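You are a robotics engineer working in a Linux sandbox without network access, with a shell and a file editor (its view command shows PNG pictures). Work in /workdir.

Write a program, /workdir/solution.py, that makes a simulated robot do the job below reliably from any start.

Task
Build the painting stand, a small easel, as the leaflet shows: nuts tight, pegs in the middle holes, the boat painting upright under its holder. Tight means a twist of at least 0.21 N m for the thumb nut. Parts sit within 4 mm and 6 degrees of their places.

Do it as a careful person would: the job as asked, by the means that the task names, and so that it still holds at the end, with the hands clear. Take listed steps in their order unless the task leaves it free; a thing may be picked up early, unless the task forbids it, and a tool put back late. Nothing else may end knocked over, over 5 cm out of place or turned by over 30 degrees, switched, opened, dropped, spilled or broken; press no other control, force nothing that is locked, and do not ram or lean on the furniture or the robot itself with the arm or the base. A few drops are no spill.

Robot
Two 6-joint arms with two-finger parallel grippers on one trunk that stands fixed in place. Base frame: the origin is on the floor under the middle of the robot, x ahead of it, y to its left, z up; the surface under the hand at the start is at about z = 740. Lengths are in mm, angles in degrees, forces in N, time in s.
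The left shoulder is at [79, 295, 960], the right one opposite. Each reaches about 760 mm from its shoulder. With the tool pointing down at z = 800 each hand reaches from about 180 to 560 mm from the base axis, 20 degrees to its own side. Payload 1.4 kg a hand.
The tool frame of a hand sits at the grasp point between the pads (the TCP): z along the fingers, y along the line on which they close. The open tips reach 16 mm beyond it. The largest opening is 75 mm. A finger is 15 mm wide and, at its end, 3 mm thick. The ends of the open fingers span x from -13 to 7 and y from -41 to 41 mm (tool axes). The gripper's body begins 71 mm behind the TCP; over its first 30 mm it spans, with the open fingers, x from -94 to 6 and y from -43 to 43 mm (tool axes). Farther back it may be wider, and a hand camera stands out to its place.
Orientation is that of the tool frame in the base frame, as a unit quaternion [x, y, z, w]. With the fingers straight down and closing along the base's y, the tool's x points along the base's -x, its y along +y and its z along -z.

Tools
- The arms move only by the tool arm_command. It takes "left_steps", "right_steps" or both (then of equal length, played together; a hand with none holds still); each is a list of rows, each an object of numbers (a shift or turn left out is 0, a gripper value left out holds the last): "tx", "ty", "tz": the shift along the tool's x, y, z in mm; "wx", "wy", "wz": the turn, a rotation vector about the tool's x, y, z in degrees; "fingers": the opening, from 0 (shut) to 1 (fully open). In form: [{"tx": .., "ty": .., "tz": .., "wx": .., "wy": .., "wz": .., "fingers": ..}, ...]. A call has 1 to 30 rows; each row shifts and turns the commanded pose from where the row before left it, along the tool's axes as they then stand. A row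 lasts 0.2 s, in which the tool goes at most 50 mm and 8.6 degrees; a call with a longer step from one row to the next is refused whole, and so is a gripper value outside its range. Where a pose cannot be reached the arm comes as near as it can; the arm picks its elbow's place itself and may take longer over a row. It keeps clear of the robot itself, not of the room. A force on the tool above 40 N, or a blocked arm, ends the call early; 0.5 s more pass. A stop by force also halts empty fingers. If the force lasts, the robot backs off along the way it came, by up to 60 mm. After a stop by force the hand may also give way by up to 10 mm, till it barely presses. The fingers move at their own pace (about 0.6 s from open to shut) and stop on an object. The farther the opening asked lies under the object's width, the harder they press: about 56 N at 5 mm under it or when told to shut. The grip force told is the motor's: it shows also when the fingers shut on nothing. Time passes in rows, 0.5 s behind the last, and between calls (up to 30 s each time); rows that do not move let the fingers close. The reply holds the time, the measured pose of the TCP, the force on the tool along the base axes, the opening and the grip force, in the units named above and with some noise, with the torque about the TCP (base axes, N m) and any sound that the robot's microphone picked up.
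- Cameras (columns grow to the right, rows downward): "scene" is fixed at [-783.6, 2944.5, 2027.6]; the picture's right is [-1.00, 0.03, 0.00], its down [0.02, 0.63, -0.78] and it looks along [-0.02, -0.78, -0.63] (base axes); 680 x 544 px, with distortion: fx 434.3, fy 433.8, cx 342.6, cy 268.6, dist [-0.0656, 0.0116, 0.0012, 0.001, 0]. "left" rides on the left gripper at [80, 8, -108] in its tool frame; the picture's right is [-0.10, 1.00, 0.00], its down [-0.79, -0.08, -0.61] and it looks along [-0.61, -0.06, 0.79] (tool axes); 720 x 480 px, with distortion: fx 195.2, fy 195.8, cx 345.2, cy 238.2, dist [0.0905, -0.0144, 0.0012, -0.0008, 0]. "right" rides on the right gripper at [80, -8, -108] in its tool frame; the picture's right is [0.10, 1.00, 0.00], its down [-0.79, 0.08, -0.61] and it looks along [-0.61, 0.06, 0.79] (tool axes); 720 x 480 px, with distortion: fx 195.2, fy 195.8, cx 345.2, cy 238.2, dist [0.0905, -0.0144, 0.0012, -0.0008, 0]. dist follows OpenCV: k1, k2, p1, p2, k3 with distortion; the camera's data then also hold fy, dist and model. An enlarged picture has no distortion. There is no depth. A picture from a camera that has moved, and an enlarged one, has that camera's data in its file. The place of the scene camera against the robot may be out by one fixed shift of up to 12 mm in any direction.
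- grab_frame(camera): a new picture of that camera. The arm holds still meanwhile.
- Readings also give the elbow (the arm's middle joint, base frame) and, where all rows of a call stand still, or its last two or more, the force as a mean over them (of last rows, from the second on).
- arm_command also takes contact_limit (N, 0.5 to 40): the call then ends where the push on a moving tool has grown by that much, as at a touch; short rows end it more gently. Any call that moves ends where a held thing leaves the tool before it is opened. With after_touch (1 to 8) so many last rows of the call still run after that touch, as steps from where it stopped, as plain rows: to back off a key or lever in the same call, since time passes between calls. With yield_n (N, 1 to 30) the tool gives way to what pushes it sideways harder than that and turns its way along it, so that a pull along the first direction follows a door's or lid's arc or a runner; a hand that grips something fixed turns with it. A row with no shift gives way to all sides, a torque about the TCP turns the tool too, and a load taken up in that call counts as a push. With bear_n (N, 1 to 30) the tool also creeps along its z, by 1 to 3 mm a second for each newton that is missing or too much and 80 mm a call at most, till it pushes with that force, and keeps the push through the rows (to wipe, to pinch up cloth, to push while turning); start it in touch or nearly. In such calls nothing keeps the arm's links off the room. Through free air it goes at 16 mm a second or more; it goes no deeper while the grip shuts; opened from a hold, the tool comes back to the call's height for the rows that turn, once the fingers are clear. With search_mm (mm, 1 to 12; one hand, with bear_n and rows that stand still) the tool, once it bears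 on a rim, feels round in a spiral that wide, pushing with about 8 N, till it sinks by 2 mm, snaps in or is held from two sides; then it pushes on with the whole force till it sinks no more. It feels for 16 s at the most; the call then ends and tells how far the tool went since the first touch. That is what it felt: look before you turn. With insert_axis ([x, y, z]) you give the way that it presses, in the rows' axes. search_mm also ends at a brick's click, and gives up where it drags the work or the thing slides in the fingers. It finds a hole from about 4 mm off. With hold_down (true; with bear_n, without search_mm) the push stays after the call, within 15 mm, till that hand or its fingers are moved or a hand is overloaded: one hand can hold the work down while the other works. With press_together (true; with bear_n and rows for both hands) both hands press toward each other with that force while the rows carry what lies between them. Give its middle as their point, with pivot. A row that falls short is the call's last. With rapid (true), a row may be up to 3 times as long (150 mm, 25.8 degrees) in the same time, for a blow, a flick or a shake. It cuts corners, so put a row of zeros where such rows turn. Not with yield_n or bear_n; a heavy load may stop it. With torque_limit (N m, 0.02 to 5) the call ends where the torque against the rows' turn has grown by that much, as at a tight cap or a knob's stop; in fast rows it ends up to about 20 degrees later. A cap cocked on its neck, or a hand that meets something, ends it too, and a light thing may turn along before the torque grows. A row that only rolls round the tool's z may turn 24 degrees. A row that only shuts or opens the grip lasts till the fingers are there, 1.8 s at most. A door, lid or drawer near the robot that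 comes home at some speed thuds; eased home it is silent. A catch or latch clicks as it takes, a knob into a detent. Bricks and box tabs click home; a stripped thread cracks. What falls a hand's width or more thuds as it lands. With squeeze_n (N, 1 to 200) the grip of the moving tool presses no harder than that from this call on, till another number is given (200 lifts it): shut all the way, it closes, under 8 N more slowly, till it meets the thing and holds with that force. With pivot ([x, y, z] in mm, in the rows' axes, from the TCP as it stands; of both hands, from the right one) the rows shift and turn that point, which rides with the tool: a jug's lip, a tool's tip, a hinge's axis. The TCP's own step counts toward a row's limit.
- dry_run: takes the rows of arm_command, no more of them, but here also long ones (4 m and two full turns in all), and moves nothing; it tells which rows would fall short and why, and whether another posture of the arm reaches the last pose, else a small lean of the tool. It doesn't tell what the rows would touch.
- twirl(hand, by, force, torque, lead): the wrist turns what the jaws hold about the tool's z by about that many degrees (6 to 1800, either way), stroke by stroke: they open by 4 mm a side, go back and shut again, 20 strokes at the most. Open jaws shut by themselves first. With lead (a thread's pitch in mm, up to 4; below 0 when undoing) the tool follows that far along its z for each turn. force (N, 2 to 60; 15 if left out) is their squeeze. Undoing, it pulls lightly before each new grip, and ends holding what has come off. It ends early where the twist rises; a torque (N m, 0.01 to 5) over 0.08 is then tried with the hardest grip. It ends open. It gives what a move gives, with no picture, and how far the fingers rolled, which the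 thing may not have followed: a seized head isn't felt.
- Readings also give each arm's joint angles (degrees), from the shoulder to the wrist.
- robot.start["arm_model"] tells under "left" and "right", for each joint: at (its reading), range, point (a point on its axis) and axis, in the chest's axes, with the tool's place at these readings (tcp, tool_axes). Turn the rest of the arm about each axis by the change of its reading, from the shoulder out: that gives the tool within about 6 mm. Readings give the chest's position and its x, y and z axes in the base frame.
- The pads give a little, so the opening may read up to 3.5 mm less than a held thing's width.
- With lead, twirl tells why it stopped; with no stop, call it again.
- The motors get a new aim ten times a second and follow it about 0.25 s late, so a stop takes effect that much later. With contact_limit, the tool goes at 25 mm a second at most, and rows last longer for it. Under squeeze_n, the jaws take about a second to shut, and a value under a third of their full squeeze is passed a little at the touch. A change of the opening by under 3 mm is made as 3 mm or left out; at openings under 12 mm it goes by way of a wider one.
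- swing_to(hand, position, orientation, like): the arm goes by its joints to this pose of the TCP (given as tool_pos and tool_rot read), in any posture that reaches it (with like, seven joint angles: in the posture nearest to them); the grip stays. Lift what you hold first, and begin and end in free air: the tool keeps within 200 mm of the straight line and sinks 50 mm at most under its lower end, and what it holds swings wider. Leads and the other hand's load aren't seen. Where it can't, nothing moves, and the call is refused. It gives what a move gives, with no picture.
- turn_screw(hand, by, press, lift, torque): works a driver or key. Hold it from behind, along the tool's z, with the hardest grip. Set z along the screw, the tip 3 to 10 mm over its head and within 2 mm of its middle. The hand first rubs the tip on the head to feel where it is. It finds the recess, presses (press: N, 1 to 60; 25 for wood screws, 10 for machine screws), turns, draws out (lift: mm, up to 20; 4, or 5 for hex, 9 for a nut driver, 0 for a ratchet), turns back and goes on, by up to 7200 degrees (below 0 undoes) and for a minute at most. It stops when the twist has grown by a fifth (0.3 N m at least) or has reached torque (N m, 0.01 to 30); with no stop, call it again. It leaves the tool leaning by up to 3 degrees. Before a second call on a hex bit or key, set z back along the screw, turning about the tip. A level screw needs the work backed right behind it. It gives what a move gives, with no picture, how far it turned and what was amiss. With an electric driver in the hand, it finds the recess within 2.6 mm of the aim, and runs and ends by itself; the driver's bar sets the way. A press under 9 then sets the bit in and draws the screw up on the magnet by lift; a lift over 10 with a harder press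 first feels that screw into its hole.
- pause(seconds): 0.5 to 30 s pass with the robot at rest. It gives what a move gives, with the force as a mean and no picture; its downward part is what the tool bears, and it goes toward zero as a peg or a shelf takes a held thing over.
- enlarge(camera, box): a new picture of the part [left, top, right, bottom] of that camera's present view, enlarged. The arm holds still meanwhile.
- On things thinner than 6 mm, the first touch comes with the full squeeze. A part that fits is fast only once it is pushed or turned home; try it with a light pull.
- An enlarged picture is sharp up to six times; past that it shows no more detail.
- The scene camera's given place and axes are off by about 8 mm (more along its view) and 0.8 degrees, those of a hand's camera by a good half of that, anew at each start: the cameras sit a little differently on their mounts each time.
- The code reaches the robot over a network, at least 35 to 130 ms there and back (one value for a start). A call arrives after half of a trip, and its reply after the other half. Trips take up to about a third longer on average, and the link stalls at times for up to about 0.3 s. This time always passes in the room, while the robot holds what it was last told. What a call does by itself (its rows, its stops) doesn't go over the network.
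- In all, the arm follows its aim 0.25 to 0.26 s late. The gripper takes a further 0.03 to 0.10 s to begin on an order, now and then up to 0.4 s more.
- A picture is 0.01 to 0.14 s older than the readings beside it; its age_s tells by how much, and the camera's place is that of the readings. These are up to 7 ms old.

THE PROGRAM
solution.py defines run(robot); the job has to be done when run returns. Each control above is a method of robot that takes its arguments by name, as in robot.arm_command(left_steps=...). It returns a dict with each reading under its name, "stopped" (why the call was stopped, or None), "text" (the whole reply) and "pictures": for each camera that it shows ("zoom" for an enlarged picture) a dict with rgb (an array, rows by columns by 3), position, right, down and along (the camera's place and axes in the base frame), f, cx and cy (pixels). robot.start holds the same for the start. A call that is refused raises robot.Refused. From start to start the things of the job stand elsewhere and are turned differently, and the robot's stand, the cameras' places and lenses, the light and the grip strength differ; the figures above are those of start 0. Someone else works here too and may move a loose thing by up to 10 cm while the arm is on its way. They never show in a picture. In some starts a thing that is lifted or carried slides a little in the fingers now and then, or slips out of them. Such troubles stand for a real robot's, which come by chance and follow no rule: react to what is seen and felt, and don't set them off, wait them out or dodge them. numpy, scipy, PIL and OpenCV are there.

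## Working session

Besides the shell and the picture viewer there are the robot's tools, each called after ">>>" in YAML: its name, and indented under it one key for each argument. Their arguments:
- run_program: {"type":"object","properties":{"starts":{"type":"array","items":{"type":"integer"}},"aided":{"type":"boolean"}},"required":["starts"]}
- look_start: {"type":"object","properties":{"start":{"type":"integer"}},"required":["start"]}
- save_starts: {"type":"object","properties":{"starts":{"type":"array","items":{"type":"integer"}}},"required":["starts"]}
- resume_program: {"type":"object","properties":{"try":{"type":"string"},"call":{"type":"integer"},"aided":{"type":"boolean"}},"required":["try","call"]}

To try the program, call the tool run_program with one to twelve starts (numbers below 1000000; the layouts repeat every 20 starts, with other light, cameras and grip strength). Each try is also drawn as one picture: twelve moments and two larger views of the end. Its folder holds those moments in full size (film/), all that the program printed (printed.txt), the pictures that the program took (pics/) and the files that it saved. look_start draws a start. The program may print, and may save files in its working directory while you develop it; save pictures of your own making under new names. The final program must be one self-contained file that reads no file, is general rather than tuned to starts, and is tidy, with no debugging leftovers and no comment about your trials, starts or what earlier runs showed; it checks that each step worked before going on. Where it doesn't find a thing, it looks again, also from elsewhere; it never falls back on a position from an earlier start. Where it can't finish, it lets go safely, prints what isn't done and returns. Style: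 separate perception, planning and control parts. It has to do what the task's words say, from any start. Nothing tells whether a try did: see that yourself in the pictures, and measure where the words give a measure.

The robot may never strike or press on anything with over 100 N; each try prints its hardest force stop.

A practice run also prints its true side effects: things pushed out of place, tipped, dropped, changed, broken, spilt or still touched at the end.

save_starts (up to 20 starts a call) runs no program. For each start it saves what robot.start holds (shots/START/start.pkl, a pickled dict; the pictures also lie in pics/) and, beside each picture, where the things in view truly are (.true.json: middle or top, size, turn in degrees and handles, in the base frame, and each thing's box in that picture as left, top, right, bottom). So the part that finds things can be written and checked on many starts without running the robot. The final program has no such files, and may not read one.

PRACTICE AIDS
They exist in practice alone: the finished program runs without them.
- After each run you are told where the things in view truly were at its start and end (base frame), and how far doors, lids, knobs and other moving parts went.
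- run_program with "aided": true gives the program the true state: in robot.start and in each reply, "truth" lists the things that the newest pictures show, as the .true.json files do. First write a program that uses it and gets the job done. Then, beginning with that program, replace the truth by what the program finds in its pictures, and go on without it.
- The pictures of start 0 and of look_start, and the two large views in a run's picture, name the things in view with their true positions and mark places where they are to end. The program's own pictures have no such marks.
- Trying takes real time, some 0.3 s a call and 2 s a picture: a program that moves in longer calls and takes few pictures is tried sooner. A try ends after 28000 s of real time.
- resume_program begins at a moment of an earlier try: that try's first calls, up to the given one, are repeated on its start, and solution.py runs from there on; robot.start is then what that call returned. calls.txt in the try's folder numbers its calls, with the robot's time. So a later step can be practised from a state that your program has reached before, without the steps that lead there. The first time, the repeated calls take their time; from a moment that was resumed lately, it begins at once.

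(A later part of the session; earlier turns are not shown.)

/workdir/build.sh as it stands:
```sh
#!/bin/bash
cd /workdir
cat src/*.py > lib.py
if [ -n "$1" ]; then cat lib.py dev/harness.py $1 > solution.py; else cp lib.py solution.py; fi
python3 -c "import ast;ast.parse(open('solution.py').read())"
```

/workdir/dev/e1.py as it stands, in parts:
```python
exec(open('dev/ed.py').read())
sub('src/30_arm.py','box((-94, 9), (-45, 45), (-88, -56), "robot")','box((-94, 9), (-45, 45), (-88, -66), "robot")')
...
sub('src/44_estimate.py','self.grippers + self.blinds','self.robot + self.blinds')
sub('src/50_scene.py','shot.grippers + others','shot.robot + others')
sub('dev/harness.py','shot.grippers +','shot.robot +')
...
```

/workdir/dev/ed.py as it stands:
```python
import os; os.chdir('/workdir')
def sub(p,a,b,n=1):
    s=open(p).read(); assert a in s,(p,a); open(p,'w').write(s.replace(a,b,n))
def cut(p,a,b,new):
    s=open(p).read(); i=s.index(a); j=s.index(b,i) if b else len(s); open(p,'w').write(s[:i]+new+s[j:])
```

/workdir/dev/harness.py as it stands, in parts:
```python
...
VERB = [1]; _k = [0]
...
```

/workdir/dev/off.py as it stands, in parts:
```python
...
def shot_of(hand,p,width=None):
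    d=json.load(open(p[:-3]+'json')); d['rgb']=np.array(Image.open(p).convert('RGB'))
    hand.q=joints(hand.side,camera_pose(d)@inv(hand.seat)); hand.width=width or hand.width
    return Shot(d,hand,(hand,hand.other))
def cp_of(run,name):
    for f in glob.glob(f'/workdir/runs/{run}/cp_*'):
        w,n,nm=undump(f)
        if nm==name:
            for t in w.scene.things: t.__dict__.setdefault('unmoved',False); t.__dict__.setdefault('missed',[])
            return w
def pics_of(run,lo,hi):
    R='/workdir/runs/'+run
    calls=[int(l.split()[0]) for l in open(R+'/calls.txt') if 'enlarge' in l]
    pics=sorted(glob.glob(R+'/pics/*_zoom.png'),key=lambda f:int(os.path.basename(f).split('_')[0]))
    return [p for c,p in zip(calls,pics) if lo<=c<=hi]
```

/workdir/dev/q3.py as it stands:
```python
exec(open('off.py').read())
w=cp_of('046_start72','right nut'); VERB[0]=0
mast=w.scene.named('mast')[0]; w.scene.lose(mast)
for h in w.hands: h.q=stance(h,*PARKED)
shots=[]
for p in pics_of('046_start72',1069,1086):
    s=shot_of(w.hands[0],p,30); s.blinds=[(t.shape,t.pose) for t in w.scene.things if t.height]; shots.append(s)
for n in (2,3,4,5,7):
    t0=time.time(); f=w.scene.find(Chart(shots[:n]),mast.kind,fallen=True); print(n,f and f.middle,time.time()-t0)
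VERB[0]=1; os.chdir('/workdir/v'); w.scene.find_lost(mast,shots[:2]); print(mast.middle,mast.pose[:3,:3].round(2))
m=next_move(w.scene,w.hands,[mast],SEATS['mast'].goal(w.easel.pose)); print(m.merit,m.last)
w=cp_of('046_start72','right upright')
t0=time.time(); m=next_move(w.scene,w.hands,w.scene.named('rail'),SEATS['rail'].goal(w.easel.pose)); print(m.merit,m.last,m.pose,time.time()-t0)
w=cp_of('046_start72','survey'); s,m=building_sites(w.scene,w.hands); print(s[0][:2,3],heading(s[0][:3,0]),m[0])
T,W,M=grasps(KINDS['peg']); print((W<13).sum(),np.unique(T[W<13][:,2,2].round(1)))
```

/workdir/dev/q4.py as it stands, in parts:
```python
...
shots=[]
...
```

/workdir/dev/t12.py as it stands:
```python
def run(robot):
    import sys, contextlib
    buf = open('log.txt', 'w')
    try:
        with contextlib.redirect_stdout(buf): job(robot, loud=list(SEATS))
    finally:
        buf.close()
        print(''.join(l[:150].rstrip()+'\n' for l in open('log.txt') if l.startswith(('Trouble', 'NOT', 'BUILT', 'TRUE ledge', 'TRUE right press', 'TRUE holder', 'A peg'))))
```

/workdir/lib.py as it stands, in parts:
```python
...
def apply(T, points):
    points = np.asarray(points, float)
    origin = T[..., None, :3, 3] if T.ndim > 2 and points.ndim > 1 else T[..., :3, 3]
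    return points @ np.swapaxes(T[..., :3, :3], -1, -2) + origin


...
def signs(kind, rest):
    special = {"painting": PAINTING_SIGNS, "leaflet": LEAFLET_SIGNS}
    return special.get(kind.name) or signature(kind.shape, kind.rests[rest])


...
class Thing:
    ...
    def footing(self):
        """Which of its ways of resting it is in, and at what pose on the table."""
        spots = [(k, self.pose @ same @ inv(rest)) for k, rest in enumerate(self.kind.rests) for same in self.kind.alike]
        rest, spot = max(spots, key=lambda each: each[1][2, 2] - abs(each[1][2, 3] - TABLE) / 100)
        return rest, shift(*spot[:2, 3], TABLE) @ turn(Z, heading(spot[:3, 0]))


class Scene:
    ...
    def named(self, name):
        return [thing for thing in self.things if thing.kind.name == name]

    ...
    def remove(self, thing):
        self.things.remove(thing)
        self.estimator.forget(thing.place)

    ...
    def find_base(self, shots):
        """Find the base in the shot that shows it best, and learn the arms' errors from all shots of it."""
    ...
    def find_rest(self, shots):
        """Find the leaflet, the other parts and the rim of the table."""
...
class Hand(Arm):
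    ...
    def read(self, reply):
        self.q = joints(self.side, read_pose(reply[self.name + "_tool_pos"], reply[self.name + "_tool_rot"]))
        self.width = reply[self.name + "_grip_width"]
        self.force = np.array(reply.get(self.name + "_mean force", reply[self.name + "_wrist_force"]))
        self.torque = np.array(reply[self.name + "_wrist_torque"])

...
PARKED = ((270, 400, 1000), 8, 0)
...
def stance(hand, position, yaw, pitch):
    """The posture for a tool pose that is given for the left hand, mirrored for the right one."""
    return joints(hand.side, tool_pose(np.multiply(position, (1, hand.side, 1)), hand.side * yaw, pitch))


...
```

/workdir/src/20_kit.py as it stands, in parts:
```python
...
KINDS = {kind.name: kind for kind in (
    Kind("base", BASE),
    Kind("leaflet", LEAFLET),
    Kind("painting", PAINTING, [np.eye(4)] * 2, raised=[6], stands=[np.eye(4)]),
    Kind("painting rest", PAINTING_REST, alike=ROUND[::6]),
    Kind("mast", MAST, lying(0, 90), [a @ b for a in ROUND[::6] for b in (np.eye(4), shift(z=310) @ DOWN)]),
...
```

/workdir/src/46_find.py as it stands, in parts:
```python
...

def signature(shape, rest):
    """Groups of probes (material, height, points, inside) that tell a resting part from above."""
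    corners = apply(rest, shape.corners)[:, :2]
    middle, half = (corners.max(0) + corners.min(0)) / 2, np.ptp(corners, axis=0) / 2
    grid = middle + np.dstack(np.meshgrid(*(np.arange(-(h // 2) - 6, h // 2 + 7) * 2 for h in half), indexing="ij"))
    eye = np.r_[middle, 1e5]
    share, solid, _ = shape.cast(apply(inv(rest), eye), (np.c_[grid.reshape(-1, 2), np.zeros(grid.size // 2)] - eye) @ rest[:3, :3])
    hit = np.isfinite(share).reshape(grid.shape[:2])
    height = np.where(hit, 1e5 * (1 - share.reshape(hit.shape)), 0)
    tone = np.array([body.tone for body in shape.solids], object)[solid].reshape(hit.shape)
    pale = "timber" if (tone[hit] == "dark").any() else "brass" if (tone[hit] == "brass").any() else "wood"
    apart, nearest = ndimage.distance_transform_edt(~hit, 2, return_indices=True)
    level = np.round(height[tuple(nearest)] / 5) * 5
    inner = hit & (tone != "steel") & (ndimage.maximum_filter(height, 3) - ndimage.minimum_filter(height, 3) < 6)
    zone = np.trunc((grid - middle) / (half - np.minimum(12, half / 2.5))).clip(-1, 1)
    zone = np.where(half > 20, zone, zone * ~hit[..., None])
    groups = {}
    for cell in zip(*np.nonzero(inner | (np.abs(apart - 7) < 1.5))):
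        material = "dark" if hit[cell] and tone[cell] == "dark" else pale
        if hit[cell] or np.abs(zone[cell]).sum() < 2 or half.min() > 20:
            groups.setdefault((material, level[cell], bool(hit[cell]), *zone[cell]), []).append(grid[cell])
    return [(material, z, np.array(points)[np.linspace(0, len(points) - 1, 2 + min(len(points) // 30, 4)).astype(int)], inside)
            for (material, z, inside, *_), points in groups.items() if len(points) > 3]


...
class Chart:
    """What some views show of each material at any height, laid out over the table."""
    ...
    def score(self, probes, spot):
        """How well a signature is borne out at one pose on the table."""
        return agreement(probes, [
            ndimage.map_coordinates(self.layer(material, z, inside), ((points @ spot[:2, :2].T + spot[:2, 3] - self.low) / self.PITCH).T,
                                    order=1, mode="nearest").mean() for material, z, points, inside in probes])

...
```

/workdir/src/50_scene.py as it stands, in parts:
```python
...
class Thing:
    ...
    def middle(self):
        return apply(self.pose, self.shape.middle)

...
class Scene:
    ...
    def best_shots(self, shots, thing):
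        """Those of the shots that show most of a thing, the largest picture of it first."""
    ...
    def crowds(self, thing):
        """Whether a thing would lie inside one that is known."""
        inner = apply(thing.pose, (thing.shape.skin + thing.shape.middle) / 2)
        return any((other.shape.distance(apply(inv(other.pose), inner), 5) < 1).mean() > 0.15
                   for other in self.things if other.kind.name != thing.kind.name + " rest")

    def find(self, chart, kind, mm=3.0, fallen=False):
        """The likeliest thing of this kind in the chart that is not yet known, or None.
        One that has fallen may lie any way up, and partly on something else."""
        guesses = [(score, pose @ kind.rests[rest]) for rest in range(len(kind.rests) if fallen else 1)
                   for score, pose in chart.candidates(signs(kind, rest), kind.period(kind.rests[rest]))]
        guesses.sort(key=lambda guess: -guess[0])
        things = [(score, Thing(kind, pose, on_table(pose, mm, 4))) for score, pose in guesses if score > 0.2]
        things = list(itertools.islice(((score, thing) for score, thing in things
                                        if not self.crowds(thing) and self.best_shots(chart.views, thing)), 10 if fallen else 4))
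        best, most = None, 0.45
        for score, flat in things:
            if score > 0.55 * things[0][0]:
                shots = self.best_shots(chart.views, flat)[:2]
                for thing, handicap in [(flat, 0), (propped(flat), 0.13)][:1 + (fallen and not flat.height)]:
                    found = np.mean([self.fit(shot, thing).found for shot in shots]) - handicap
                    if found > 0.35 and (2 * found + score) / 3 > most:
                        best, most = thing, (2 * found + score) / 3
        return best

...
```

View /workdir/v/a.png

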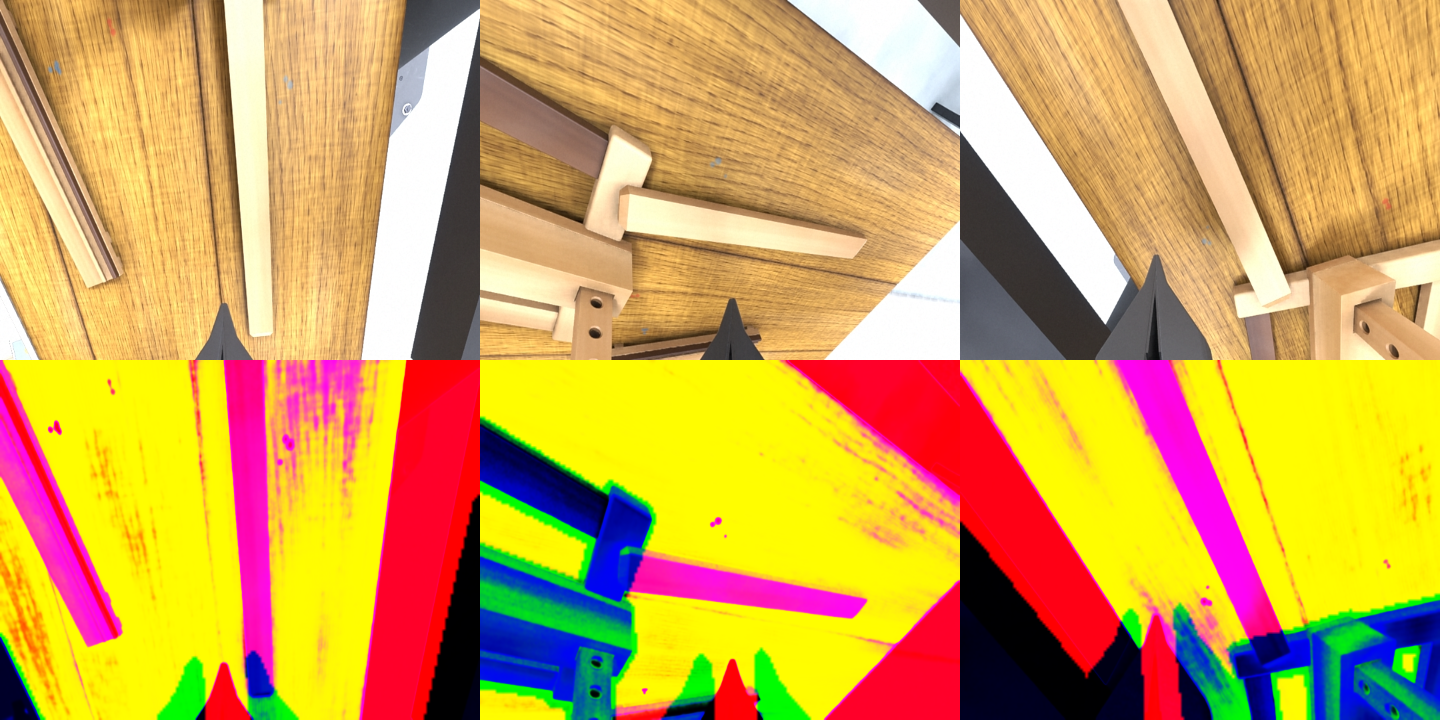

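```bash
cd /workdir/dev; cat > q5.py <<'E'
exec(open('off.py').read())
for name,k in KINDS.items():
    if 'rest' in name or name in('leaflet','base','painting','peg rack'): continue
    for r in range(len(k.rests)):
        s=signs(k,r); ins=[p for p in s if p[3]]
        c=apply(k.rests[r],k.shape.corners)
        print(name,r,np.ptp(c,axis=0).round(),'inside groups',len(ins),'span',np.ptp(np.vstack([p[2] for p in ins]),axis=0).round(),'outside',len(s)-len(ins))
for p in signs(KINDS['mast'],1): print(p[0],p[1],p[3],p[2].round().tolist())
E
OMP_NUM_THREADS=1 python3 q5.py; cat ../src/20_kit.py
```

```text
mast 0 [ 30. 310.  12.] inside groups 3 span [ 24. 296.] outside 4
mast 1 [ 12. 310.  30.] inside groups 3 span [  8. 292.] outside 4
ledge 0 [250.  44.  29.] inside groups 15 span [244.  40.] outside 12
ledge 1 [250.  29.  44.] inside groups 9 span [248.  26.] outside 7
ledge 2 [250.  29.  44.] inside groups 6 span [244.  24.] outside 4
ledge 3 [250.  46.  35.] inside groups 21 span [244.  38.] outside 15
rail 0 [236.  24.  14.] inside groups 3 span [232.  20.] outside 4
rail 1 [236.  14.  24.] inside groups 3 span [232.   8.] outside 4
upright 0 [ 24. 211.  18.] inside groups 2 span [ 20. 182.] outside 4
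upright 1 [ 18. 211.  24.] inside groups 2 span [ 12. 184.] outside 4
holder 0 [56. 52. 23.] inside groups 9 span [52. 48.] outside 8
holder 1 [56. 52. 23.] inside groups 15 span [52. 48.] outside 12
holder 2 [56. 23. 52.] inside groups 3 span [52. 16.] outside 4
holder 3 [56. 23. 52.] inside groups 6 span [52. 16.] outside 4
holder 4 [23. 52. 56.] inside groups 3 span [16. 48.] outside 4
holder 5 [23. 52. 56.] inside groups 3 span [16. 48.] outside 4
peg 0 [20. 75. 20.] inside groups 5 span [12. 68.] outside 5
peg 1 [20. 76. 28.] inside groups 6 span [12. 66.] outside 8
peg 2 [20. 76. 21.] inside groups 4 span [12. 68.] outside 7
nut 0 [28. 28. 14.] inside groups 1 span [20.  8.] outside 4
nut 1 [28. 28. 14.] inside groups 2 span [20. 14.] outside 4
wood 30.0 False [[-14.0, -142.0], [-14.0, -28.0], [-14.0, 86.0], [-12.0, -86.0], [-12.0, 28.0], [-12.0, 142.0]]
wood 30.0 True [[-4.0, -146.0], [4.0, -144.0]]
wood 30.0 True [[-4.0, -142.0], [-4.0, 142.0], [-2.0, 142.0], [0.0, 142.0], [2.0, 142.0], [4.0, 142.0]]
wood 30.0 True [[-4.0, 144.0], [4.0, 146.0]]
wood 30.0 False [[-2.0, -162.0], [2.0, -160.0]]
wood 30.0 False [[-2.0, 160.0], [2.0, 162.0]]
wood 30.0 False [[12.0, -142.0], [12.0, -28.0], [12.0, 86.0], [14.0, -86.0], [14.0, 28.0], [14.0, 142.0]]


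# =============================================================================
# The kit. A part's x is the easel's width, its -y the front and its z is up.
# =============================================================================

TABLE = 740.0
BEAM = shift(0, -9.3, 65.4) @ turn(X, -8)        # the top of the base's beam; the easel's own axes
FRONT = turn(X, 90)                              # a face that looks to the front
DOWN = turn(Y, 180)
SPAN, SOCKET_DEPTH = 100.0, 40.0


def stick(width, depth, levels):
    """A bar along z; levels are (z, how much narrower it is there on each side)."""
    return Solid(np.vstack([oblong(width - 2 * less, depth - 2 * less) + z * Z for z, less in levels]))


def both(solid):
    return [solid, Solid(solid.corners * (-1, 1, 1), solid.tone)]


BASE = Shape(
    [*both(box((85, 115), (-110, 110), (3, 19.7))),
     box((-85, 85), (-102.9, -75.2), (6, 16.8), "dark"), box((-85, 85), (70.2, 100.5), (5.1, 16.4)),
     box((-125, 125), (-20.2, 20.2), (-51.5, 0), at=BEAM)],
    [(oblong(24, 18), BEAM @ shift(-SPAN, -0.5)), (oblong(24, 18), BEAM @ shift(SPAN, -0.5)),
     (oblong(30, 12), BEAM @ shift(0, -0.5))])
UPRIGHT = Shape([stick(24, 18, [(0, 1.5), (2.5, 0), (190, 0)]), rod(2.9, (190, 211), "steel", 12)],
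                [(ring(4.1, 12), turn(Z, face) @ shift(0, -9, z) @ FRONT) for z in (50, 75, 100) for face in (0, 180)])
RAIL = Shape([box((-118, 118), (-12, 12), (0, 14))],
             [(ring(4.7, 12), shift(x, 0, 14)) for x in (-SPAN, SPAN)] + [(oblong(30.5, 13.6), shift(z=14))])
NUT = Shape([rod(14, (4, 14), "brass", 20), rod(8, (0, 4), "brass", 12)], [(ring(3, 12), shift(z=14))])
MAST = Shape([stick(30, 12, [(0, 3), (6, 0), (304, 0), (310, 3)])])
PEG = Shape([rod(10, (0, 11.6)), rod(6.1, (11.6, 58)), rod(4.1, (58, 75), sides=12)])
LEDGE = Shape([box((-125, 125), (-22, 22), (8, 20)), box((-125, 125), (-22, -17), (20, 29), "dark"),
               box((-125, 125), (-5.8, -1), (20, 23.7)),
               *both(box((81.7, 92.8), (-21, 14.7), (0, 8))), *both(box((107.5, 119), (-21, 14.7), (0, 8)))])
PAINTING = Shape([box((-65, 65), (-8, 8), (0, 180), "canvas")])
HOLDER = Shape([box((-28, 28), (-26, 26), (7, 22.6)), box((-28, 28), (-26, -21), (0, 7), "dark"),
                box((-28, 28), (21, 26), (0, 7))], [(oblong(31, 12.6), shift(0, 11, 22.6))])
PEG_REST = Shape([box((-50, 50), (-18, 18), (0, 11.5), "dark"),
                  *(rib for x in (21.4, 36.6) for rib in both(box((x, x + 3), (-18, 18), (11.5, 17.8), "dark")))])
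PAINTING_REST = Shape([box((-50, 50), (-40, 40), (0, 5.5), "dark"),
                       *(box((-50, 50), (9.5 * s, 20.5 * s), (5.5, 30), "dark") for s in (-1, 1))])
LEAFLET = Shape([Solid([(x, y, z) for x in (-210, 210) for y, z in ((-96, 0), (38, 265), (96, 0))], "paper")])

LYING = turn(X, -90)                             # the length along y, the front up
ROUND = [turn(Z, angle) for angle in range(0, 360, 30)]
RACKED = [shift(x, -32.3, 18) @ LYING for x in (-30.5, 30.5)]


class Kind:
    """A sort of part: its shape, the turns in which it can rest on the table, the poses that bring
    it onto itself, how high the first of those turns have it on a stand, and where that may be under it."""

    def __init__(self, name, shape, turns=(np.eye(4),), alike=(np.eye(4),), raised=(), stands=()):
        self.name, self.shape, self.alike, self.raised, self.stands = name, shape, list(alike), len(raised), stands
        self.rests = []
        for turned, height in itertools.zip_longest(turns, raised, fillvalue=0):
            corners = apply(turned, shape.corners)
            self.rests.append(shift(*height * Z - corners.min(0) - np.ptp(corners, axis=0) * (0.5, 0.5, 0)) @ turned)

    def period(self, rest):
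        """After what turn on the table it looks the same again."""
        turns = [about(rest, same) for same in self.alike]
        return min(round(heading(T[:3, 0])) % 360 or 360 for T in turns if T[2, 2] > 0.99)


def lying(*rolls):
    return [LYING @ turn(Z, roll) for roll in rolls]


KINDS = {kind.name: kind for kind in (
    Kind("base", BASE),
    Kind("leaflet", LEAFLET),
    Kind("painting", PAINTING, [np.eye(4)] * 2, raised=[6], stands=[np.eye(4)]),
    Kind("painting rest", PAINTING_REST, alike=ROUND[::6]),
    Kind("mast", MAST, lying(0, 90), [a @ b for a in ROUND[::6] for b in (np.eye(4), shift(z=310) @ DOWN)]),
    Kind("ledge", LEDGE, [turn(X, angle) for angle in (0, 90, -90, 170)]),
    Kind("rail", RAIL, [turn(X, 0), turn(X, 90)], ROUND[::6]),
    Kind("upright", UPRIGHT, lying(0, 90), ROUND[::6]),
    Kind("holder", HOLDER, [turn(X, 0), DOWN, turn(X, 90), turn(X, -90), turn(Y, 90), turn(Y, -90)]),
    Kind("peg rack", PEG_REST.joined(PEG, RACKED[0]).joined(PEG, RACKED[1])),
    Kind("peg rest", PEG_REST, alike=ROUND[::6]),
    Kind("peg", PEG, [LYING, turn(X, -101), turn(X, -95.3)], ROUND, [8, 8], [shift(x, -7) for x in (-30.5, 30.5)]),
    Kind("nut", NUT, [turn(X, 0), DOWN], ROUND))}
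```

```bash
cd /workdir; ls dev runs | tr '\n' ' '; grep -l find_rest dev/*.py; head -30 runs/046_start72/calls.txt | cut -c1-100; ls runs/046_start72 | grep -v '^s[0-9]' | tr '\n' ' '
```

```text
dev: bp.py cal1.py cal2.py cal3.py cal4.py d0.py d1.py d2.py d3.py e1.py ed.py f1.py harness.py k.py k1.py kin0.py lay.py m1.py m2.py m3.py m4.py m5.py meas_base.py meas_base2.py o1.py o2.py o3.py o4.py off.py p1.py p2.py p3.py p4.py p5.py p6.py p7.py q1.py q2.py q3.py q4.py q5.py r2.py reach1.py sim.py t1.py t10.py t11.py t12.py t2.py t3.py t4.py t5.py t6.py t7.py t8.py t9.py util.py  runs: 002_start1 003_start1 004_start3 005_start1 006_start3 007_start3 008_start3 009_start14 010_start3 011_start20 012_start21 012_start22 012_start24 012_start25 012_start27 012_start28 012_start29 012_start30 012_start33 012_start34 012_start35 012_start37 013_start4 014_start4 015_start4 016_start4 017_start4 018_start4 019_start4 020_start4 021_start4 022_start4 023_start4 024_start4 025_start4 026_start4 027_start4 028_start4 029_start4 030_start4 031_start4 032_start3 033_start3 034_start3 035_start3 036_start3 036_start4 037_start17 037_start4 038_start4 039_start4 040_start17 040_start24 040_start3 040_start7 041_start3 041_start7 042_start10 042_start13 042_start25 042_start7 043_start13 043_start22 043_start25 043_start29 044_start42 044_start45 044_start46 044_start49 044_start53 044_start57 045_start60 045_start62 045_start66 045_start68 046_start68 046_start71 046_start72 046_start75 046_start76 046_start78 dev/d2.py
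1 1.6 s pause
2 1.6 s grab_frame
3 1.8 s grab_frame
4 1.9 s enlarge
5 2.0 s enlarge
6 4.5 s arm_command
7 7.7 s arm_command
8 8.7 s arm_command
9 8.7 s enlarge
10 10.8 s arm_command
11 10.8 s enlarge
12 13.5 s arm_command
13 13.6 s enlarge
14 15.4 s arm_command
15 15.5 s enlarge
16 17.3 s arm_command
17 17.4 s enlarge
18 20.0 s arm_command
19 21.0 s arm_command
20 21.0 s enlarge
21 23.2 s arm_command
22 23.2 s enlarge
23 25.9 s arm_command
24 25.9 s enlarge
25 27.7 s arm_command
26 27.8 s enlarge
27 29.6 s arm_command
28 29.7 s enlarge
29 32.3 s arm_command
30 53.0 s pause
calls.txt cp_1049.5_346.7.pkl cp_148.7_368.8.pkl cp_1507.9_395.8.pkl cp_1840.8_267.3.pkl cp_215.8_330.1.pkl cp_53.0_269.3.pkl cp_82.1_269.3.pkl cp_84.2_269.3.pkl film film.png lead.txt log.txt pics printed.txt solution.py 
```

```bash
cd /workdir; cat dev/d2.py; cat src/40_view.py src/30_arm.py
```

```text
from util import *
import lib,os
NAMES={'base':'easel base','upright':'easel upright','mast':'easel mast','rail':'cross rail','ledge':'canvas ledge','holder':'canvas holder','painting':'boat painting','nut':'thumb nut','peg':'ledge peg','peg rest':'peg rest','leaflet':'leaflet'}
def shots(s):
    arms,log=surv(s); out=[]
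    for l in log:
        for a in arms.values(): a.q=joints(a.side,tool_pose((270,a.side*400,1000),a.side*15,0))
        a=arms[l[0]]; a.q=joints(a.side,camof(l[3])@inv(a.seat)); out.append(Shot(l[3],a,list(arms.values())))
    return arms,out
def go(s,dbg=False):
    lib.DEBUG=dbg
    t0=time.time(); arms,S=shots(s); sc=Scene(list(arms.values()))
    for f in S[:2]: sc.see_fingers(f)
    S=S[2:]
    for x in S: x.refresh()
    sc.find_base(S); sc.find_rest(S)
    tr=truth(s%20); o=''; g=sc.things[0].middle-tr['easel base'][0]['centre']
    for k in [KINDS[n] for n in NAMES if n!='peg']:
        for T in tr.get(NAMES[k.name],[]):
            ts=sc.named(k.name)
            if not ts: o+=f' {k.name} MISSING;'; continue
            t=min(ts,key=lambda t:np.linalg.norm(t.middle-T['centre']))
            y=wrap(heading(t.pose[:3,0])-T['yaw']-(180 if k.name in('upright','peg') else 0),30 if k.name=='nut' else 180 if len(k.alike)>1 else 360)
            o+=f" {k.name[:4]} {np.linalg.norm((t.middle-T['centre']-g)[:2]):.0f}/{y:.0f}"
    print(s,round(time.time()-t0),o)
    return sc,S
if __name__=='__main__':
    if len(sys.argv)>1:
        sc,S=go(int(sys.argv[1]),True)
        for x in S: x.refresh()
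        sheet([draw(x,[Outline(x,t.shape,t.pose,x.grippers) for t in sc.things]) for x in S],3,sc=.75)
    else:
        for s in list(SURV)[int(os.environ.get('K',0))::2]: go(s)


# =============================================================================
# Perception: pictures, and fitting the parts' edges to them
# =============================================================================

# How each material shows: log brightness, yellowness and warmth, against pale wood.
TONES = {"wood": (0, 0, 0), "dark": (-1.1, -0.15, -0.1), "brass": (0, 0.7, 0.7),
         "steel": (-0.4, 0, -0.45), "canvas": (0.1, 0, -0.7), "robot": (-1.3, 0, -0.55),
         "table": (-0.3, 0.28, 0.45), "room": (0, 0, -0.5), "paper": (0.2, 0, -0.45), "sea": (-0.4, -0.1, -1.6)}
CONTRAST = np.array([0.22, 0.07, 0.16])
SPREAD_OF_TONES = np.array([0.35, 0.11, 0.2], np.float32)


class View:
    """One picture with its lens; pose is the camera's (x right, y down, z along)."""

    def __init__(self, picture, pose):
        self.rgb, self.pose = picture["rgb"], pose
        self.f = np.array([picture["f"], picture.get("fy", picture["f"])], float)
        self.centre = np.array([picture["cx"], picture["cy"]], float)
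        self.dist = np.array(picture.get("dist", np.zeros(5)), float)
        self.size = np.array(self.rgb.shape[1::-1])
        soft = cv2.GaussianBlur(self.rgb.astype(np.float32), (0, 0), 0.8)
        r, g, b = np.log(soft + 8).transpose(2, 0, 1)
        self.tones = np.dstack([(r + 2 * g + b) / 4, 2 * g - r - b, r - b])

    def project(self, points):
        """Pixels of points given in the base frame; far outside for what the lens cannot see."""
        local = apply(inv(self.pose), points)
        depth = np.maximum(local[..., 2], 1e-3)
        x, y = local[..., 0] / depth, local[..., 1] / depth
        k1, k2, p1, p2, k3 = self.dist
        r2 = np.minimum(x * x + y * y, 4.0)
        gain = 1 + r2 * (k1 + r2 * (k2 + r2 * k3))
        u = x * gain + 2 * p1 * x * y + p2 * (r2 + 2 * x * x)
        v = y * gain + p1 * (r2 + 2 * y * y) + 2 * p2 * x * y
        return np.clip(np.stack([u, v], -1) * self.f + self.centre, -1e4, 1e4)

    def rays(self, pixels):
        lens = np.array([[self.f[0], 0, self.centre[0]], [0, self.f[1], self.centre[1]], [0, 0, 1]])
        flat = cv2.undistortPoints(np.reshape(pixels, (-1, 1, 2)).astype(float), lens, self.dist)[:, 0]
        return np.c_[flat, np.ones(len(flat))] @ self.pose[:3, :3].T

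    def shows(self, pixels, border=3):
        return ((pixels > border) & (pixels < self.size - 1 - border)).all(-1)

    def sample(self, pixels):
        pixels = pixels.astype(np.float32)
        return cv2.remap(self.tones, pixels[..., 0], pixels[..., 1], cv2.INTER_LINEAR,
                         borderMode=cv2.BORDER_REPLICATE)


def trace(bodies, eye, rays):
    """What rays meet first among (shape, pose) bodies: (share of the ray, tone, material)."""
    with np.errstate(divide="ignore", invalid="ignore"):
        ground = eye + rays * ((TABLE - eye[2]) / rays[:, 2])[:, None]
    on_table = (rays[:, 2] < 0) & (ground[:, 0] > 100) & (ground[:, 0] < 900)
    material = np.where(on_table, "table", "room").astype(object)
    nearest, shade = np.full(len(rays), np.inf), np.zeros(len(rays))
    for shape, pose in bodies:
        share, solid, normal = shape.cast(apply(inv(pose), eye), rays @ pose[:3, :3])
        hit = share < nearest
        nearest[hit] = share[hit]
        material[hit] = [shape.solids[i].tone for i in solid[hit]]
        shade[hit] = 0.5 * (normal[hit] @ pose[2, :3] - 1)
    tone = np.array([TONES[name] for name in material], float).reshape(-1, 3)
    return nearest, tone + np.outer(shade, [1, 0, -0.15]), material


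class Outline:
    """Points on the edges of a part that a view should show, with the step of tone due there."""

    def __init__(self, view, shape, pose, others=(), spacing=7.0):
        self.view = view
        eye = view.pose[:3, 3]
        a, b, n0, n1 = shape.edges.transpose(1, 0, 2)
        to_eye = apply(inv(pose), eye) - (a + b) / 2
        sees0, sees1 = (n0 * to_eye).sum(1) > 0, (n1 * to_eye).sum(1) > 0
        opening = np.arange(len(a)) >= shape.first_opening
        rounded = ((n0 * n1).sum(1) > 0.85) & ~opening
        shown = np.where(rounded, sees0 != sees1, sees0 | sees1)
        shown[opening] = ((n0 * to_eye).sum(1) > 0.25 * np.linalg.norm(to_eye, axis=1))[opening]
        length = np.linalg.norm(view.project(apply(pose, a)) - view.project(apply(pose, b)), axis=1)
        counts = np.where(shown & (length > 1), np.clip(np.round(length / spacing), 1, 90), 0).astype(int)
        edge = np.repeat(np.arange(len(a)), counts)
        share = (np.arange(len(edge)) - np.repeat(np.cumsum(counts) - counts, counts) + 0.5) / counts[edge]
        local = a[edge] + (b - a)[edge] * share[:, None]
        points = apply(pose, local)
        pixels = view.project(points)
        along = view.project(apply(pose, local + (b - a)[edge] * 1e-3)) - pixels
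        along /= np.linalg.norm(along, axis=1, keepdims=True) + 1e-12
        normal = np.c_[-along[:, 1], along[:, 0]]
        keep = np.flatnonzero(view.shows(pixels))
        step = np.zeros((0, 3))
        if len(keep):
            rays = np.vstack([points[keep] - eye, view.rays(pixels[keep] + 2 * normal[keep]),
                              view.rays(pixels[keep] - 2 * normal[keep])])
            reach, tone, material = trace([(shape, pose), *others], eye, rays)
            reach, tone, material = reach.reshape(3, -1), tone.reshape(3, -1, 3), material.reshape(3, -1)
            step = tone[1] - tone[2]
            step[opening[edge[keep]]] = (0.9, 0, 0)
            free = (1 - reach[0]) * np.linalg.norm(rays[:len(keep)], axis=1) < 0.8
            free &= np.abs(step).sum(1) > 1e-3
            hidden = material == "robot"
            free &= hidden[1] != hidden[2] if shape.solids[0].tone == "robot" else ~hidden.any(0)
            keep, step = keep[free], step[free] / CONTRAST
        self.local, self.pixels, self.normal, self.along = local[keep], pixels[keep], normal[keep], along[keep]
        self.step, edge = step, edge[keep]
        self.share = np.minimum(length[edge] / spacing, 1) / (1 + np.bincount(edge)[edge] / 8)

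    def evidence(self, reach):
        """How much like the due edge the picture is at whole pixels to either side of each point."""
        offsets = np.arange(-reach - 3, reach + 4)
        line = self.pixels[:, None] + offsets[:, None] * self.normal[:, None]
        profile = sum(self.view.sample(line + k * self.along[:, None]) for k in (-2.5, -0.8, 0.8, 2.5))
        profile /= 4 * CONTRAST
        near, wide = profile[:, 4:-2] - profile[:, 2:-4], profile[:, 6:] - profile[:, :-6]
        due = np.linalg.norm(self.step, axis=1)[:, None]
        size = np.linalg.norm(near, axis=2)
        agrees = (near * self.step[:, None]).sum(2) / (size * due + 1e-9)
        trust = np.clip(due / 2.5, 0, 0.9)
        lasting = np.clip((near * wide).sum(2) / (size * size + 1e-9), 0.2, 1.3)
        return size, size * lasting * (1 - trust + trust * np.clip(agrees + 0.2, 0, 1))

    def peaks(self, reach):
        """Likely edges beside each point: (offsets in pixels, weights from 0 to 1)."""
        size, worth = self.evidence(reach + 1)
        before, here, after = size[:, :-2], size[:, 1:-1], size[:, 2:]
        weight = np.where((here > before) & (here >= after), worth[:, 1:-1] ** 2, 0)
        offset = np.arange(-reach, reach + 1) + (after - before) / (2 * (2 * here - before - after) + 1e-9)
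        best = np.argsort(-weight, axis=1)[:, :4]
        weight = np.take_along_axis(weight, best, 1)
        weight = weight / (weight + 1) * (weight / (weight[:, :1] + 1e-9)) ** 0.5
        return np.clip(np.take_along_axis(offset, best, 1), -reach - 1, reach + 1), weight


# =============================================================================
# The robot's build
# =============================================================================

SIDE = {"left": 1, "right": -1}
LIMITS = np.array([[-148, -88, 26, -88, 2, -118], [173, 118, 175, 88, 178, 118]], float)
UPPER_ARM, FOREARM, WRIST, HAND = 264.0, (245.0, 60.0), 74.0, (44.0, 166.3)
REACHES = np.array([8.0, 8, 7, 4.5, 4, 3])        # mm that the hand moves for a degree of each joint
WIDEST = 75.0
PAD = np.array([-1.0, 0.0, 8.0])                 # the middle of the pads, in the tool frame
FINGER_ENDS = np.array([(7.0, 0, 16), (-5, 0, 16)])
TRUNK = Shape([box((-300, 162), (-440, 440), (790, 859), "robot"), box((-80, 60), (-60, 60), (859, 1800), "robot"),
               *(box((15, 108), (y - 45, y + 45), (859, 1000), "robot") for y in (-300, 300))])

# Balls (x, y, z, radius) that cover the upper arm, forearm, wrist, palm, gripper and one finger.
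LINK_BALLS = [np.array(balls, float) for balls in (
    [(0, 0, 150, 48), (0, 0, 210, 48), (0, 0, 264, 54)],
    [(x, 0, 60, 44) for x in (35, 90, 140, 190)] + [(245, 0, 60, 50)],
    [(0, 0, -35, 40), (50, 0, -25, 40), (62, 0, -74, 42)],
    [(0, 0, 0, 40)],
    [(x, y, -82, 22) for x in (-78, -55, -33, -10) for y in (-27, 0, 27)]
    + [(-44, 0, -110, 35), (-44, 0, -138, 35), (10, 0, -124, 22), (45, 0, -124, 24), (86, 0, -121, 30)])]
ARM_BALLS, BODY_BALLS = 8, sum(map(len, LINK_BALLS))
FINGER_BALLS = np.array([
    (5.5, 1.2, 14.5, 1.5), (1, 1.2, 14.5, 1.5), (-4, 1.2, 14.5, 1.5), (5, 2, 7, 2), (-3, 2, 7, 2), (-10, 2, 7, 2),
    (4, 2.5, -2, 3), (-7, 2.5, -2, 3), (-17, 2.5, -2, 3), (3, 4, -12, 4), (-11, 4, -12, 4), (-25, 4, -13, 4),
    (0, 7, -25, 7), (-20, 7, -25, 7), (-40, 7, -27, 7), (-4, 11, -41, 11), (-30, 11, -41, 11), (-57, 11, -43, 11),
    (-7, 15, -57, 15), (-32, 15, -57, 15), (-57, 15, -57, 15), (-83, 15, -58, 14)])


def tool_pose(position, yaw=0.0, pitch=0.0, roll=0.0):
    """A hand that points down, raised by pitch toward the heading yaw, and rolled."""
    return shift(*position) @ turn(Z, yaw) @ turn(Y, -np.asarray(pitch)) @ DOWN @ turn(Z, roll)


def links(side, q):
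    """The frames of shoulder, elbow, wrist, palm and TCP at these six joint angles."""
    q = np.moveaxis(q, -1, 0)
    shoulder = shift(60, 300 * side, 960) @ turn(Z, -side * q[0]) @ shift(20) @ turn(Y, q[1])
    elbow = shoulder @ shift(z=UPPER_ARM) @ turn(Y, q[2] - 90)
    wrist = elbow @ shift(FOREARM[0], 0, FOREARM[1]) @ turn(Y, q[3] - 90)
    palm = wrist @ shift(z=-WRIST) @ turn(X, side * (q[4] - 90))
    return shoulder, elbow, wrist, palm, palm @ turn(Z, side * q[5]) @ (shift(-HAND[0], 0, -HAND[1]) @ DOWN)


def joints(side, tool):
    """The joint angles, elbow up, that give this pose of the TCP; beyond reach the elbow is straight."""
    palm = apply(tool, (-HAND[0], 0, -HAND[1])) - (60, 300 * side, 960)
    yaw = np.arctan2(palm[..., 1], palm[..., 0])
    turned = turn(Z, -np.degrees(yaw)) @ tool
    pitch = np.arctan2(turned[..., 0, 2], -turned[..., 2, 2])
    sway = np.arcsin(np.clip(turned[..., 1, 2], -1, 1))
    far = np.hypot(palm[..., 0], palm[..., 1]) - 20 - WRIST * np.sin(pitch)
    high = palm[..., 2] + WRIST * np.cos(pitch)
    a, b = UPPER_ARM, math.hypot(*FOREARM)
    c = np.clip(np.hypot(far, high), 30, a + b - 1e-6)
    lift = np.arctan2(far, high) - np.arccos((a * a + c * c - b * b) / (2 * a * c))
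    bend = np.pi - np.arccos((a * a + b * b - c * c) / (2 * a * b)) + math.atan2(FOREARM[1], FOREARM[0])
    roll = np.arctan2(turned[..., 1, 0], turned[..., 1, 1])
    return np.degrees(np.stack([-side * yaw, lift, bend, np.pi - pitch - lift - bend,
                                np.pi / 2 + side * sway, -side * roll], -1))


def leeway(q):
    """Degrees between a posture and the nearest joint limit or the stretched elbow."""
    return np.minimum(q - LIMITS[0], LIMITS[1] - q).min(-1)


def reachable(q):
    """The nearest posture that keeps within the joints' limits."""
    return np.clip(q, LIMITS[0] + 1, LIMITS[1] - 1)


def balls(frames, opening, load=np.zeros((0, 3))):
    """Centres and radii of balls that cover an arm and the points of its load (tool frame)."""
    tool, sets = frames[-1], list(zip(frames, LINK_BALLS))
    sets += [(tool @ shift(y=s * np.asarray(opening) / 2), FINGER_BALLS * (1, s, 1, 1)) for s in (-1, 1)]
    sets.append((tool, np.c_[load, np.zeros(len(load))]))
    return np.concatenate([apply(T, own[:, :3]) for T, own in sets], -2), np.concatenate([own[:, 3] for _, own in sets])


@functools.lru_cache(maxsize=None)
def gripper(opening):
    """The shapes of the two fingers and of the gripper's body, in the tool frame."""
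    sections = [(16, -5, 0, 2.1), (-9.5, -24.5, 0, 6), (-48, -75, 2.6, 21.2)]
    rims = [[(x, opening / 2 + y, z) for x in (back, 7) for y in (inner, outer)] for z, back, inner, outer in sections]
    fingers = [Solid(np.array(a + b) * (1, s, 1), "robot") for a, b in zip(rims, rims[1:]) for s in (-1, 1)]
    slides = [box((-95, 9), (s * opening / 2, s * (opening / 2 + 29)), (-66, -45), "robot") for s in (-1, 1)]
    return Shape(fingers), Shape([*slides, box((-94, 9), (-45, 45), (-88, -66), "robot"),
                                  box((-74, -14), (-30, 30), (-200, -88), "robot")])
```

```bash
cd /workdir; cat > dev/q6.py <<'E'
exec(open('off.py').read())
VERB[0]=0
for run in sys.argv[1:]:
    w=cp_of(run,'survey'); ref=[(t.kind.name,t.middle,t.pose) for t in w.scene.things]
    pics=pics_of(run,8,29); shots=[]
    for h in w.hands: h.q=stance(h,*PARKED); h.width=75
    for i,p in enumerate(pics[:10]):
        for h in w.hands: h.q=stance(h,*PARKED)
        shots.append(shot_of(w.hands[i//5],p))
    sc=w.scene
    for t in list(sc.things): sc.remove(t)
    t0=time.time(); ok=sc.find_base(shots); sc.find_rest(shots); o=''
    for n,m,P in ref:
        ts=sc.named(n)
        d=min([np.linalg.norm(t.middle-m) for t in ts],default=999)
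        if d>3: o+=f' {n} {d:.0f}'
    low=[]
    ch=Chart(shots)
    for t in sc.things:
        if t.kind.name in('mast','upright','ledge','rail','holder','nut'):
            r,s=t.footing(); low.append(f'{t.kind.name[:2]}{ch.score(signs(t.kind,r),s):.2f}')
    print(run,round(time.time()-t0),'OFF:'+o if o else 'same',*low,flush=True)
E
python3 - <<'E'
exec(open('dev/ed.py').read())
sub('src/46_find.py','''    return [(material, z, np.array(points)[np.linspace(0, len(points) - 1, 2 + min(len(points) // 30, 4)).astype(int)], inside)
            for (material, z, inside, *_), points in groups.items() if len(points) > 3]
''','''    return [(material, z, spaced(np.array(points), 2 + min(len(points) // 30, 4)), inside)
            for (material, z, inside, *_), points in groups.items() if len(points) > 3]
''')
sub('src/46_find.py','''def signature(shape, rest):''','''def spaced(points, count):
    """So many of the points, spread along their longest side."""
    order = np.argsort(points[:, np.ptp(points, axis=0).argmax()], kind="stable")
    return points[order[np.linspace(0, len(points) - 1, count).astype(int)]]


def signature(shape, rest):''')
E
./build.sh dev/t12.py; cd dev; export OMP_NUM_THREADS=1
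(python3 q6.py 042_start10 042_start13 042_start25 042_start7 043_start22 043_start29 044_start42 044_start45 044_start46 044_start49 > /tmp/a.txt 2>&1 &  python3 q6.py 044_start53 044_start57 045_start60 045_start66 046_start68 046_start71 046_start72 046_start75 046_start76 046_start78 > /tmp/b.txt 2>&1; wait); cat /tmp/a.txt /tmp/b.txt; python3 q4.py
```

```text
042_start10 17 same ma0.89 up0.76 up0.77 ra0.83 le0.66 ho0.65 nu0.90 nu0.89
042_start13 16 OFF: painting 3 painting rest 5 rail 3 ledge 3 peg rest 3 peg 3 peg 4 holder 3 nut 3 ma0.90 up0.77 up0.79 ra0.81 le0.74 ho0.73 nu0.92 nu0.67
042_start25 16 OFF: painting rest 4 upright 3 ma0.88 up0.72 up0.80 ra0.80 le0.65 ho0.78 nu0.93 nu0.70
042_start7 15 OFF: rail 267 ma0.83 up0.80 up0.78 ra0.44 le0.79 ho0.71 nu0.89 nu0.91
043_start22 15 same ma0.90 up0.74 up0.74 ra0.79 le0.71 ho0.81 nu0.86 nu0.68
043_start29 16 same ma0.82 up0.79 up0.78 ra0.81 le0.80 ho0.75 nu0.93 nu0.85
044_start42 15 same ma0.90 up0.78 up0.79 ra0.83 le0.73 ho0.81 nu0.81 nu0.64
044_start45 15 same ma0.88 up0.71 up0.80 ra0.82 le0.72 ho0.76 nu0.95 nu0.73
044_start46 15 same ma0.91 up0.82 up0.79 ra0.80 le0.75 ho0.81 nu0.94 nu0.91
044_start49 15 same ma0.80 up0.79 up0.82 ra0.77 le0.77 ho0.70 nu0.90 nu0.82
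044_start53 16 OFF: painting 3 painting rest 5 mast 3 upright 4 upright 3 rail 4 ledge 3 peg rest 5 peg 5 peg 5 nut 3 ma0.86 up0.72 up0.81 ra0.79 le0.72 ho0.58 nu0.95 nu0.71
044_start57 17 OFF: peg rest 3 peg 3 peg 4 holder 3 ma0.68 up0.81 up0.79 ra0.85 le0.76 ho0.73 nu0.90 nu0.82
045_start60 16 same ma0.89 up0.77 up0.82 ra0.82 le0.78 ho0.82 nu0.86 nu0.74
045_start66 15 OFF: leaflet 6 painting rest 4 ma0.69 up0.79 up0.79 ra0.72 le0.69 ho0.71 nu0.91 nu0.94
046_start68 15 same ma0.86 up0.77 up0.79 ra0.84 le0.73 ho0.83 nu0.94 nu0.86
046_start71 16 OFF: leaflet 3 ma0.88 up0.82 up0.79 ra0.81 le0.62 ho0.71 nu0.89 nu0.81
046_start72 16 same ma0.77 up0.74 up0.80 ra0.74 le0.72 ho0.78 nu0.88 nu0.91
046_start75 15 same ma0.84 up0.80 up0.79 ra0.86 le0.77 ho0.74 nu0.92 nu0.80
046_start76 14 same ma0.72 up0.80 up0.83 ra0.83 le0.69 ho0.50 nu0.94 nu0.77
046_start78 15 OFF: painting rest 4 ma0.80 up0.79 up0.76 ra0.77 le0.68 ho0.72 nu0.94 nu0.94
8 2
1 0.56 1 [429. 294. 755.] 142  2 [[0.06, 0.09], [0.07, 0.12]] 
2 0.53 1 [468. 381. 755.] 110  2 [[0.05, 0.12], [0.06, 0.12]] 
3 0.52 1 [348. 375. 755.] -102  2 [[0.07, 0.06], [0.08, 0.07]] 
4 0.48 0 [435. 303. 746.] 142  2 [[0.05, 0.05], [0.07, 0.08]] 
5 0.46 1 [309. 375. 755.] 102  2 [[0.07, 0.08], [0.07, 0.08]] 
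6 0.44 1 [384. 390. 755.] -118  2 [[0.03, 0.08], [0.07, 0.16]] 
12 0.35 0 [336. 264. 746.] 94  2 [[0.57, 0.55], [0.71, 0.88]] NEAR

1 0.56 1 [429. 294. 755.] 142  2 [[0.06, 0.09], [0.07, 0.12]] 
2 0.53 1 [468. 381. 755.] 110  2 [[0.05, 0.12], [0.06, 0.12]] 
3 0.5 1 [348. 375. 755.] -102  2 [[0.07, 0.06], [0.08, 0.07]] 
4 0.48 0 [435. 303. 746.] 142  2 [[0.05, 0.05], [0.07, 0.08]] 
5 0.47 1 [309. 375. 755.] 102  2 [[0.07, 0.08], [0.07, 0.08]] 
6 0.45 0 [327. 411. 746.] 94  1 [[0.24], [0.27]] 
10 0.39 1 [330. 240. 755.] 94  3 [[0.34, 0.63], [0.4, 0.65]] NEAR
14 0.34 0 [330. 267. 746.] 90  3 [[0.58, 0.67], [0.72, 0.87]] NEAR

1 0.52 1 [447. 183. 755.] 150  4 [[0.09, 0.05], [0.12, 0.04]] 
2 0.5 1 [438. 222. 755.] 150  4 [[0.08, 0.03], [0.09, 0.06]] 
3 0.45 1 [345. 429. 755.] -102  2 [[0.07, 0.04], [0.08, 0.05]] 
4 0.44 0 [444. 210. 746.] 150  4 [[0.05, 0.05], [0.07, 0.06]] 
5 0.44 1 [435. 258. 755.] 146  4 [[0.07, 0.06], [0.06, 0.07]] 
6 0.42 0 [444. 162. 746.] 150  4 [[0.07, 0.04], [0.08, 0.09]] 
14 0.36 1 [327. 276. 755.] 94  4 [[0.3, 0.07], [0.33, 0.29]] NEAR
16 0.35 0 [330. 273. 746.] 94  4 [[0.54, 0.52], [0.71, 0.89]] NEAR
24 0.32 1 [327. 240. 755.] -94  4 [[0.1, 0.12], [0.13, 0.27]] NEAR
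```

```bash
cd /workdir; python3 - <<'E'
exec(open('dev/ed.py').read())
cut('src/50_scene.py','''        things = list(itertools.islice(((score, thing)''','''                shots = self.best_shots(chart.views, flat)[:2]''','''        lengthy = kind.shape.size.max() > 150     # then its edges tell more than its colours
        things = list(itertools.islice(((score, thing) for score, thing in things
                                        if not self.crowds(thing) and self.best_shots(chart.views, thing)),
                                       (4 + 6 * fallen) * (1 + lengthy)))
        best, most = None, 0.45
        for score, flat in things:
            if score > (0.4 if lengthy else 0.55) * things[0][0]:
''')
E
sed -n '/def find(self/,/return best/p' src/50_scene.py; ./build.sh dev/t12.py; cd dev; export OMP_NUM_THREADS=1
cat > q7.py <<'E'
exec(open('off.py').read())
VERB[0]=0
run='042_start7'
w=cp_of(run,'survey'); print([(t.kind.name,t.middle.round().tolist()) for t in w.scene.things], [t.kind.name for t in w.scene.lost])
E
python3 q7.py;  python3 q6.py 042_start7 & python3 q3.py; wait
```

```text
    def find(self, chart, kind, mm=3.0, fallen=False):
        """The likeliest thing of this kind in the chart that is not yet known, or None.
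        One that has fallen may lie any way up, and partly on something else."""
        guesses = [(score, pose @ kind.rests[rest]) for rest in range(len(kind.rests) if fallen else 1)
                   for score, pose in chart.candidates(signs(kind, rest), kind.period(kind.rests[rest]))]
        guesses.sort(key=lambda guess: -guess[0])
        things = [(score, Thing(kind, pose, on_table(pose, mm, 4))) for score, pose in guesses if score > 0.2]
        lengthy = kind.shape.size.max() > 150     # then its edges tell more than its colours
        things = list(itertools.islice(((score, thing) for score, thing in things
                                        if not self.crowds(thing) and self.best_shots(chart.views, thing)),
                                       (4 + 6 * fallen) * (1 + lengthy)))
        best, most = None, 0.45
        for score, flat in things:
            if score > (0.4 if lengthy else 0.55) * things[0][0]:
                shots = self.best_shots(chart.views, flat)[:2]
                for thing, handicap in [(flat, 0), (propped(flat), 0.13)][:1 + (fallen and not flat.height)]:
                    found = np.mean([self.fit(shot, thing).found for shot in shots]) - handicap
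                    if found > 0.35 and (2 * found + score) / 3 > most:
                        best, most = thing, (2 * found + score) / 3
        return best
[('base', [299.0, -37.0, 773.0]), ('leaflet', [700.0, 341.0, 872.0]), ('painting', [540.0, -197.0, 836.0]), ('painting rest', [540.0, -198.0, 755.0]), ('mast', [202.0, 314.0, 746.0]), ('upright', [343.0, 327.0, 749.0]), ('upright', [258.0, 269.0, 749.0]), ('rail', [508.0, 161.0, 747.0]), ('ledge', [413.0, 288.0, 755.0]), ('peg rest', [318.0, -295.0, 749.0]), ('peg', [314.0, -265.0, 758.0]), ('peg', [332.0, -323.0, 758.0]), ('holder', [406.0, -424.0, 751.0]), ('nut', [253.0, -399.0, 747.0]), ('nut', [226.0, -259.0, 747.0])] []
042_start7 20 OFF: rail 267 ma0.83 up0.80 up0.78 ra0.44 le0.79 ho0.71 nu0.89 nu0.91
2 [336. 264. 754.] 5.24664831161499
3 [330. 267. 754.] 5.239435911178589
4 [327. 237. 746.] 5.60899806022644
5 [330. 273. 754.] 6.054859638214111
7 [327. 240. 746.] 6.12603235244751
  s1 l mast 0.71/177 [-8.1 -1.3 -0.1 -3.7  3.2 -0.1] x4 
  s2 l mast 0.82/207 [-0.5 -2.9 -1.3 -0.7  0.2  0.2] x1 
[328.8 263.2 755.7] [[ 1.   0.  -0. ]
 [ 0.  -0.1  1. ]
 [ 0.  -1.  -0.1]]
11.55654546237481 True
7.659542544694567 False [[  0.5  -0.9   0.  394. ]
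 [  0.9   0.5   0.  260. ]
 [  0.    0.    1.  740. ]
 [  0.    0.    0.    1. ]] 2.2580764293670654
[395. -30.] -76.0 17.92683814871632
1728 [-1.  -0.9 -0.8 -0.6 -0.5 -0.3 -0.2  0.   0.2  0.3  0.5  0.6  0.8]
```

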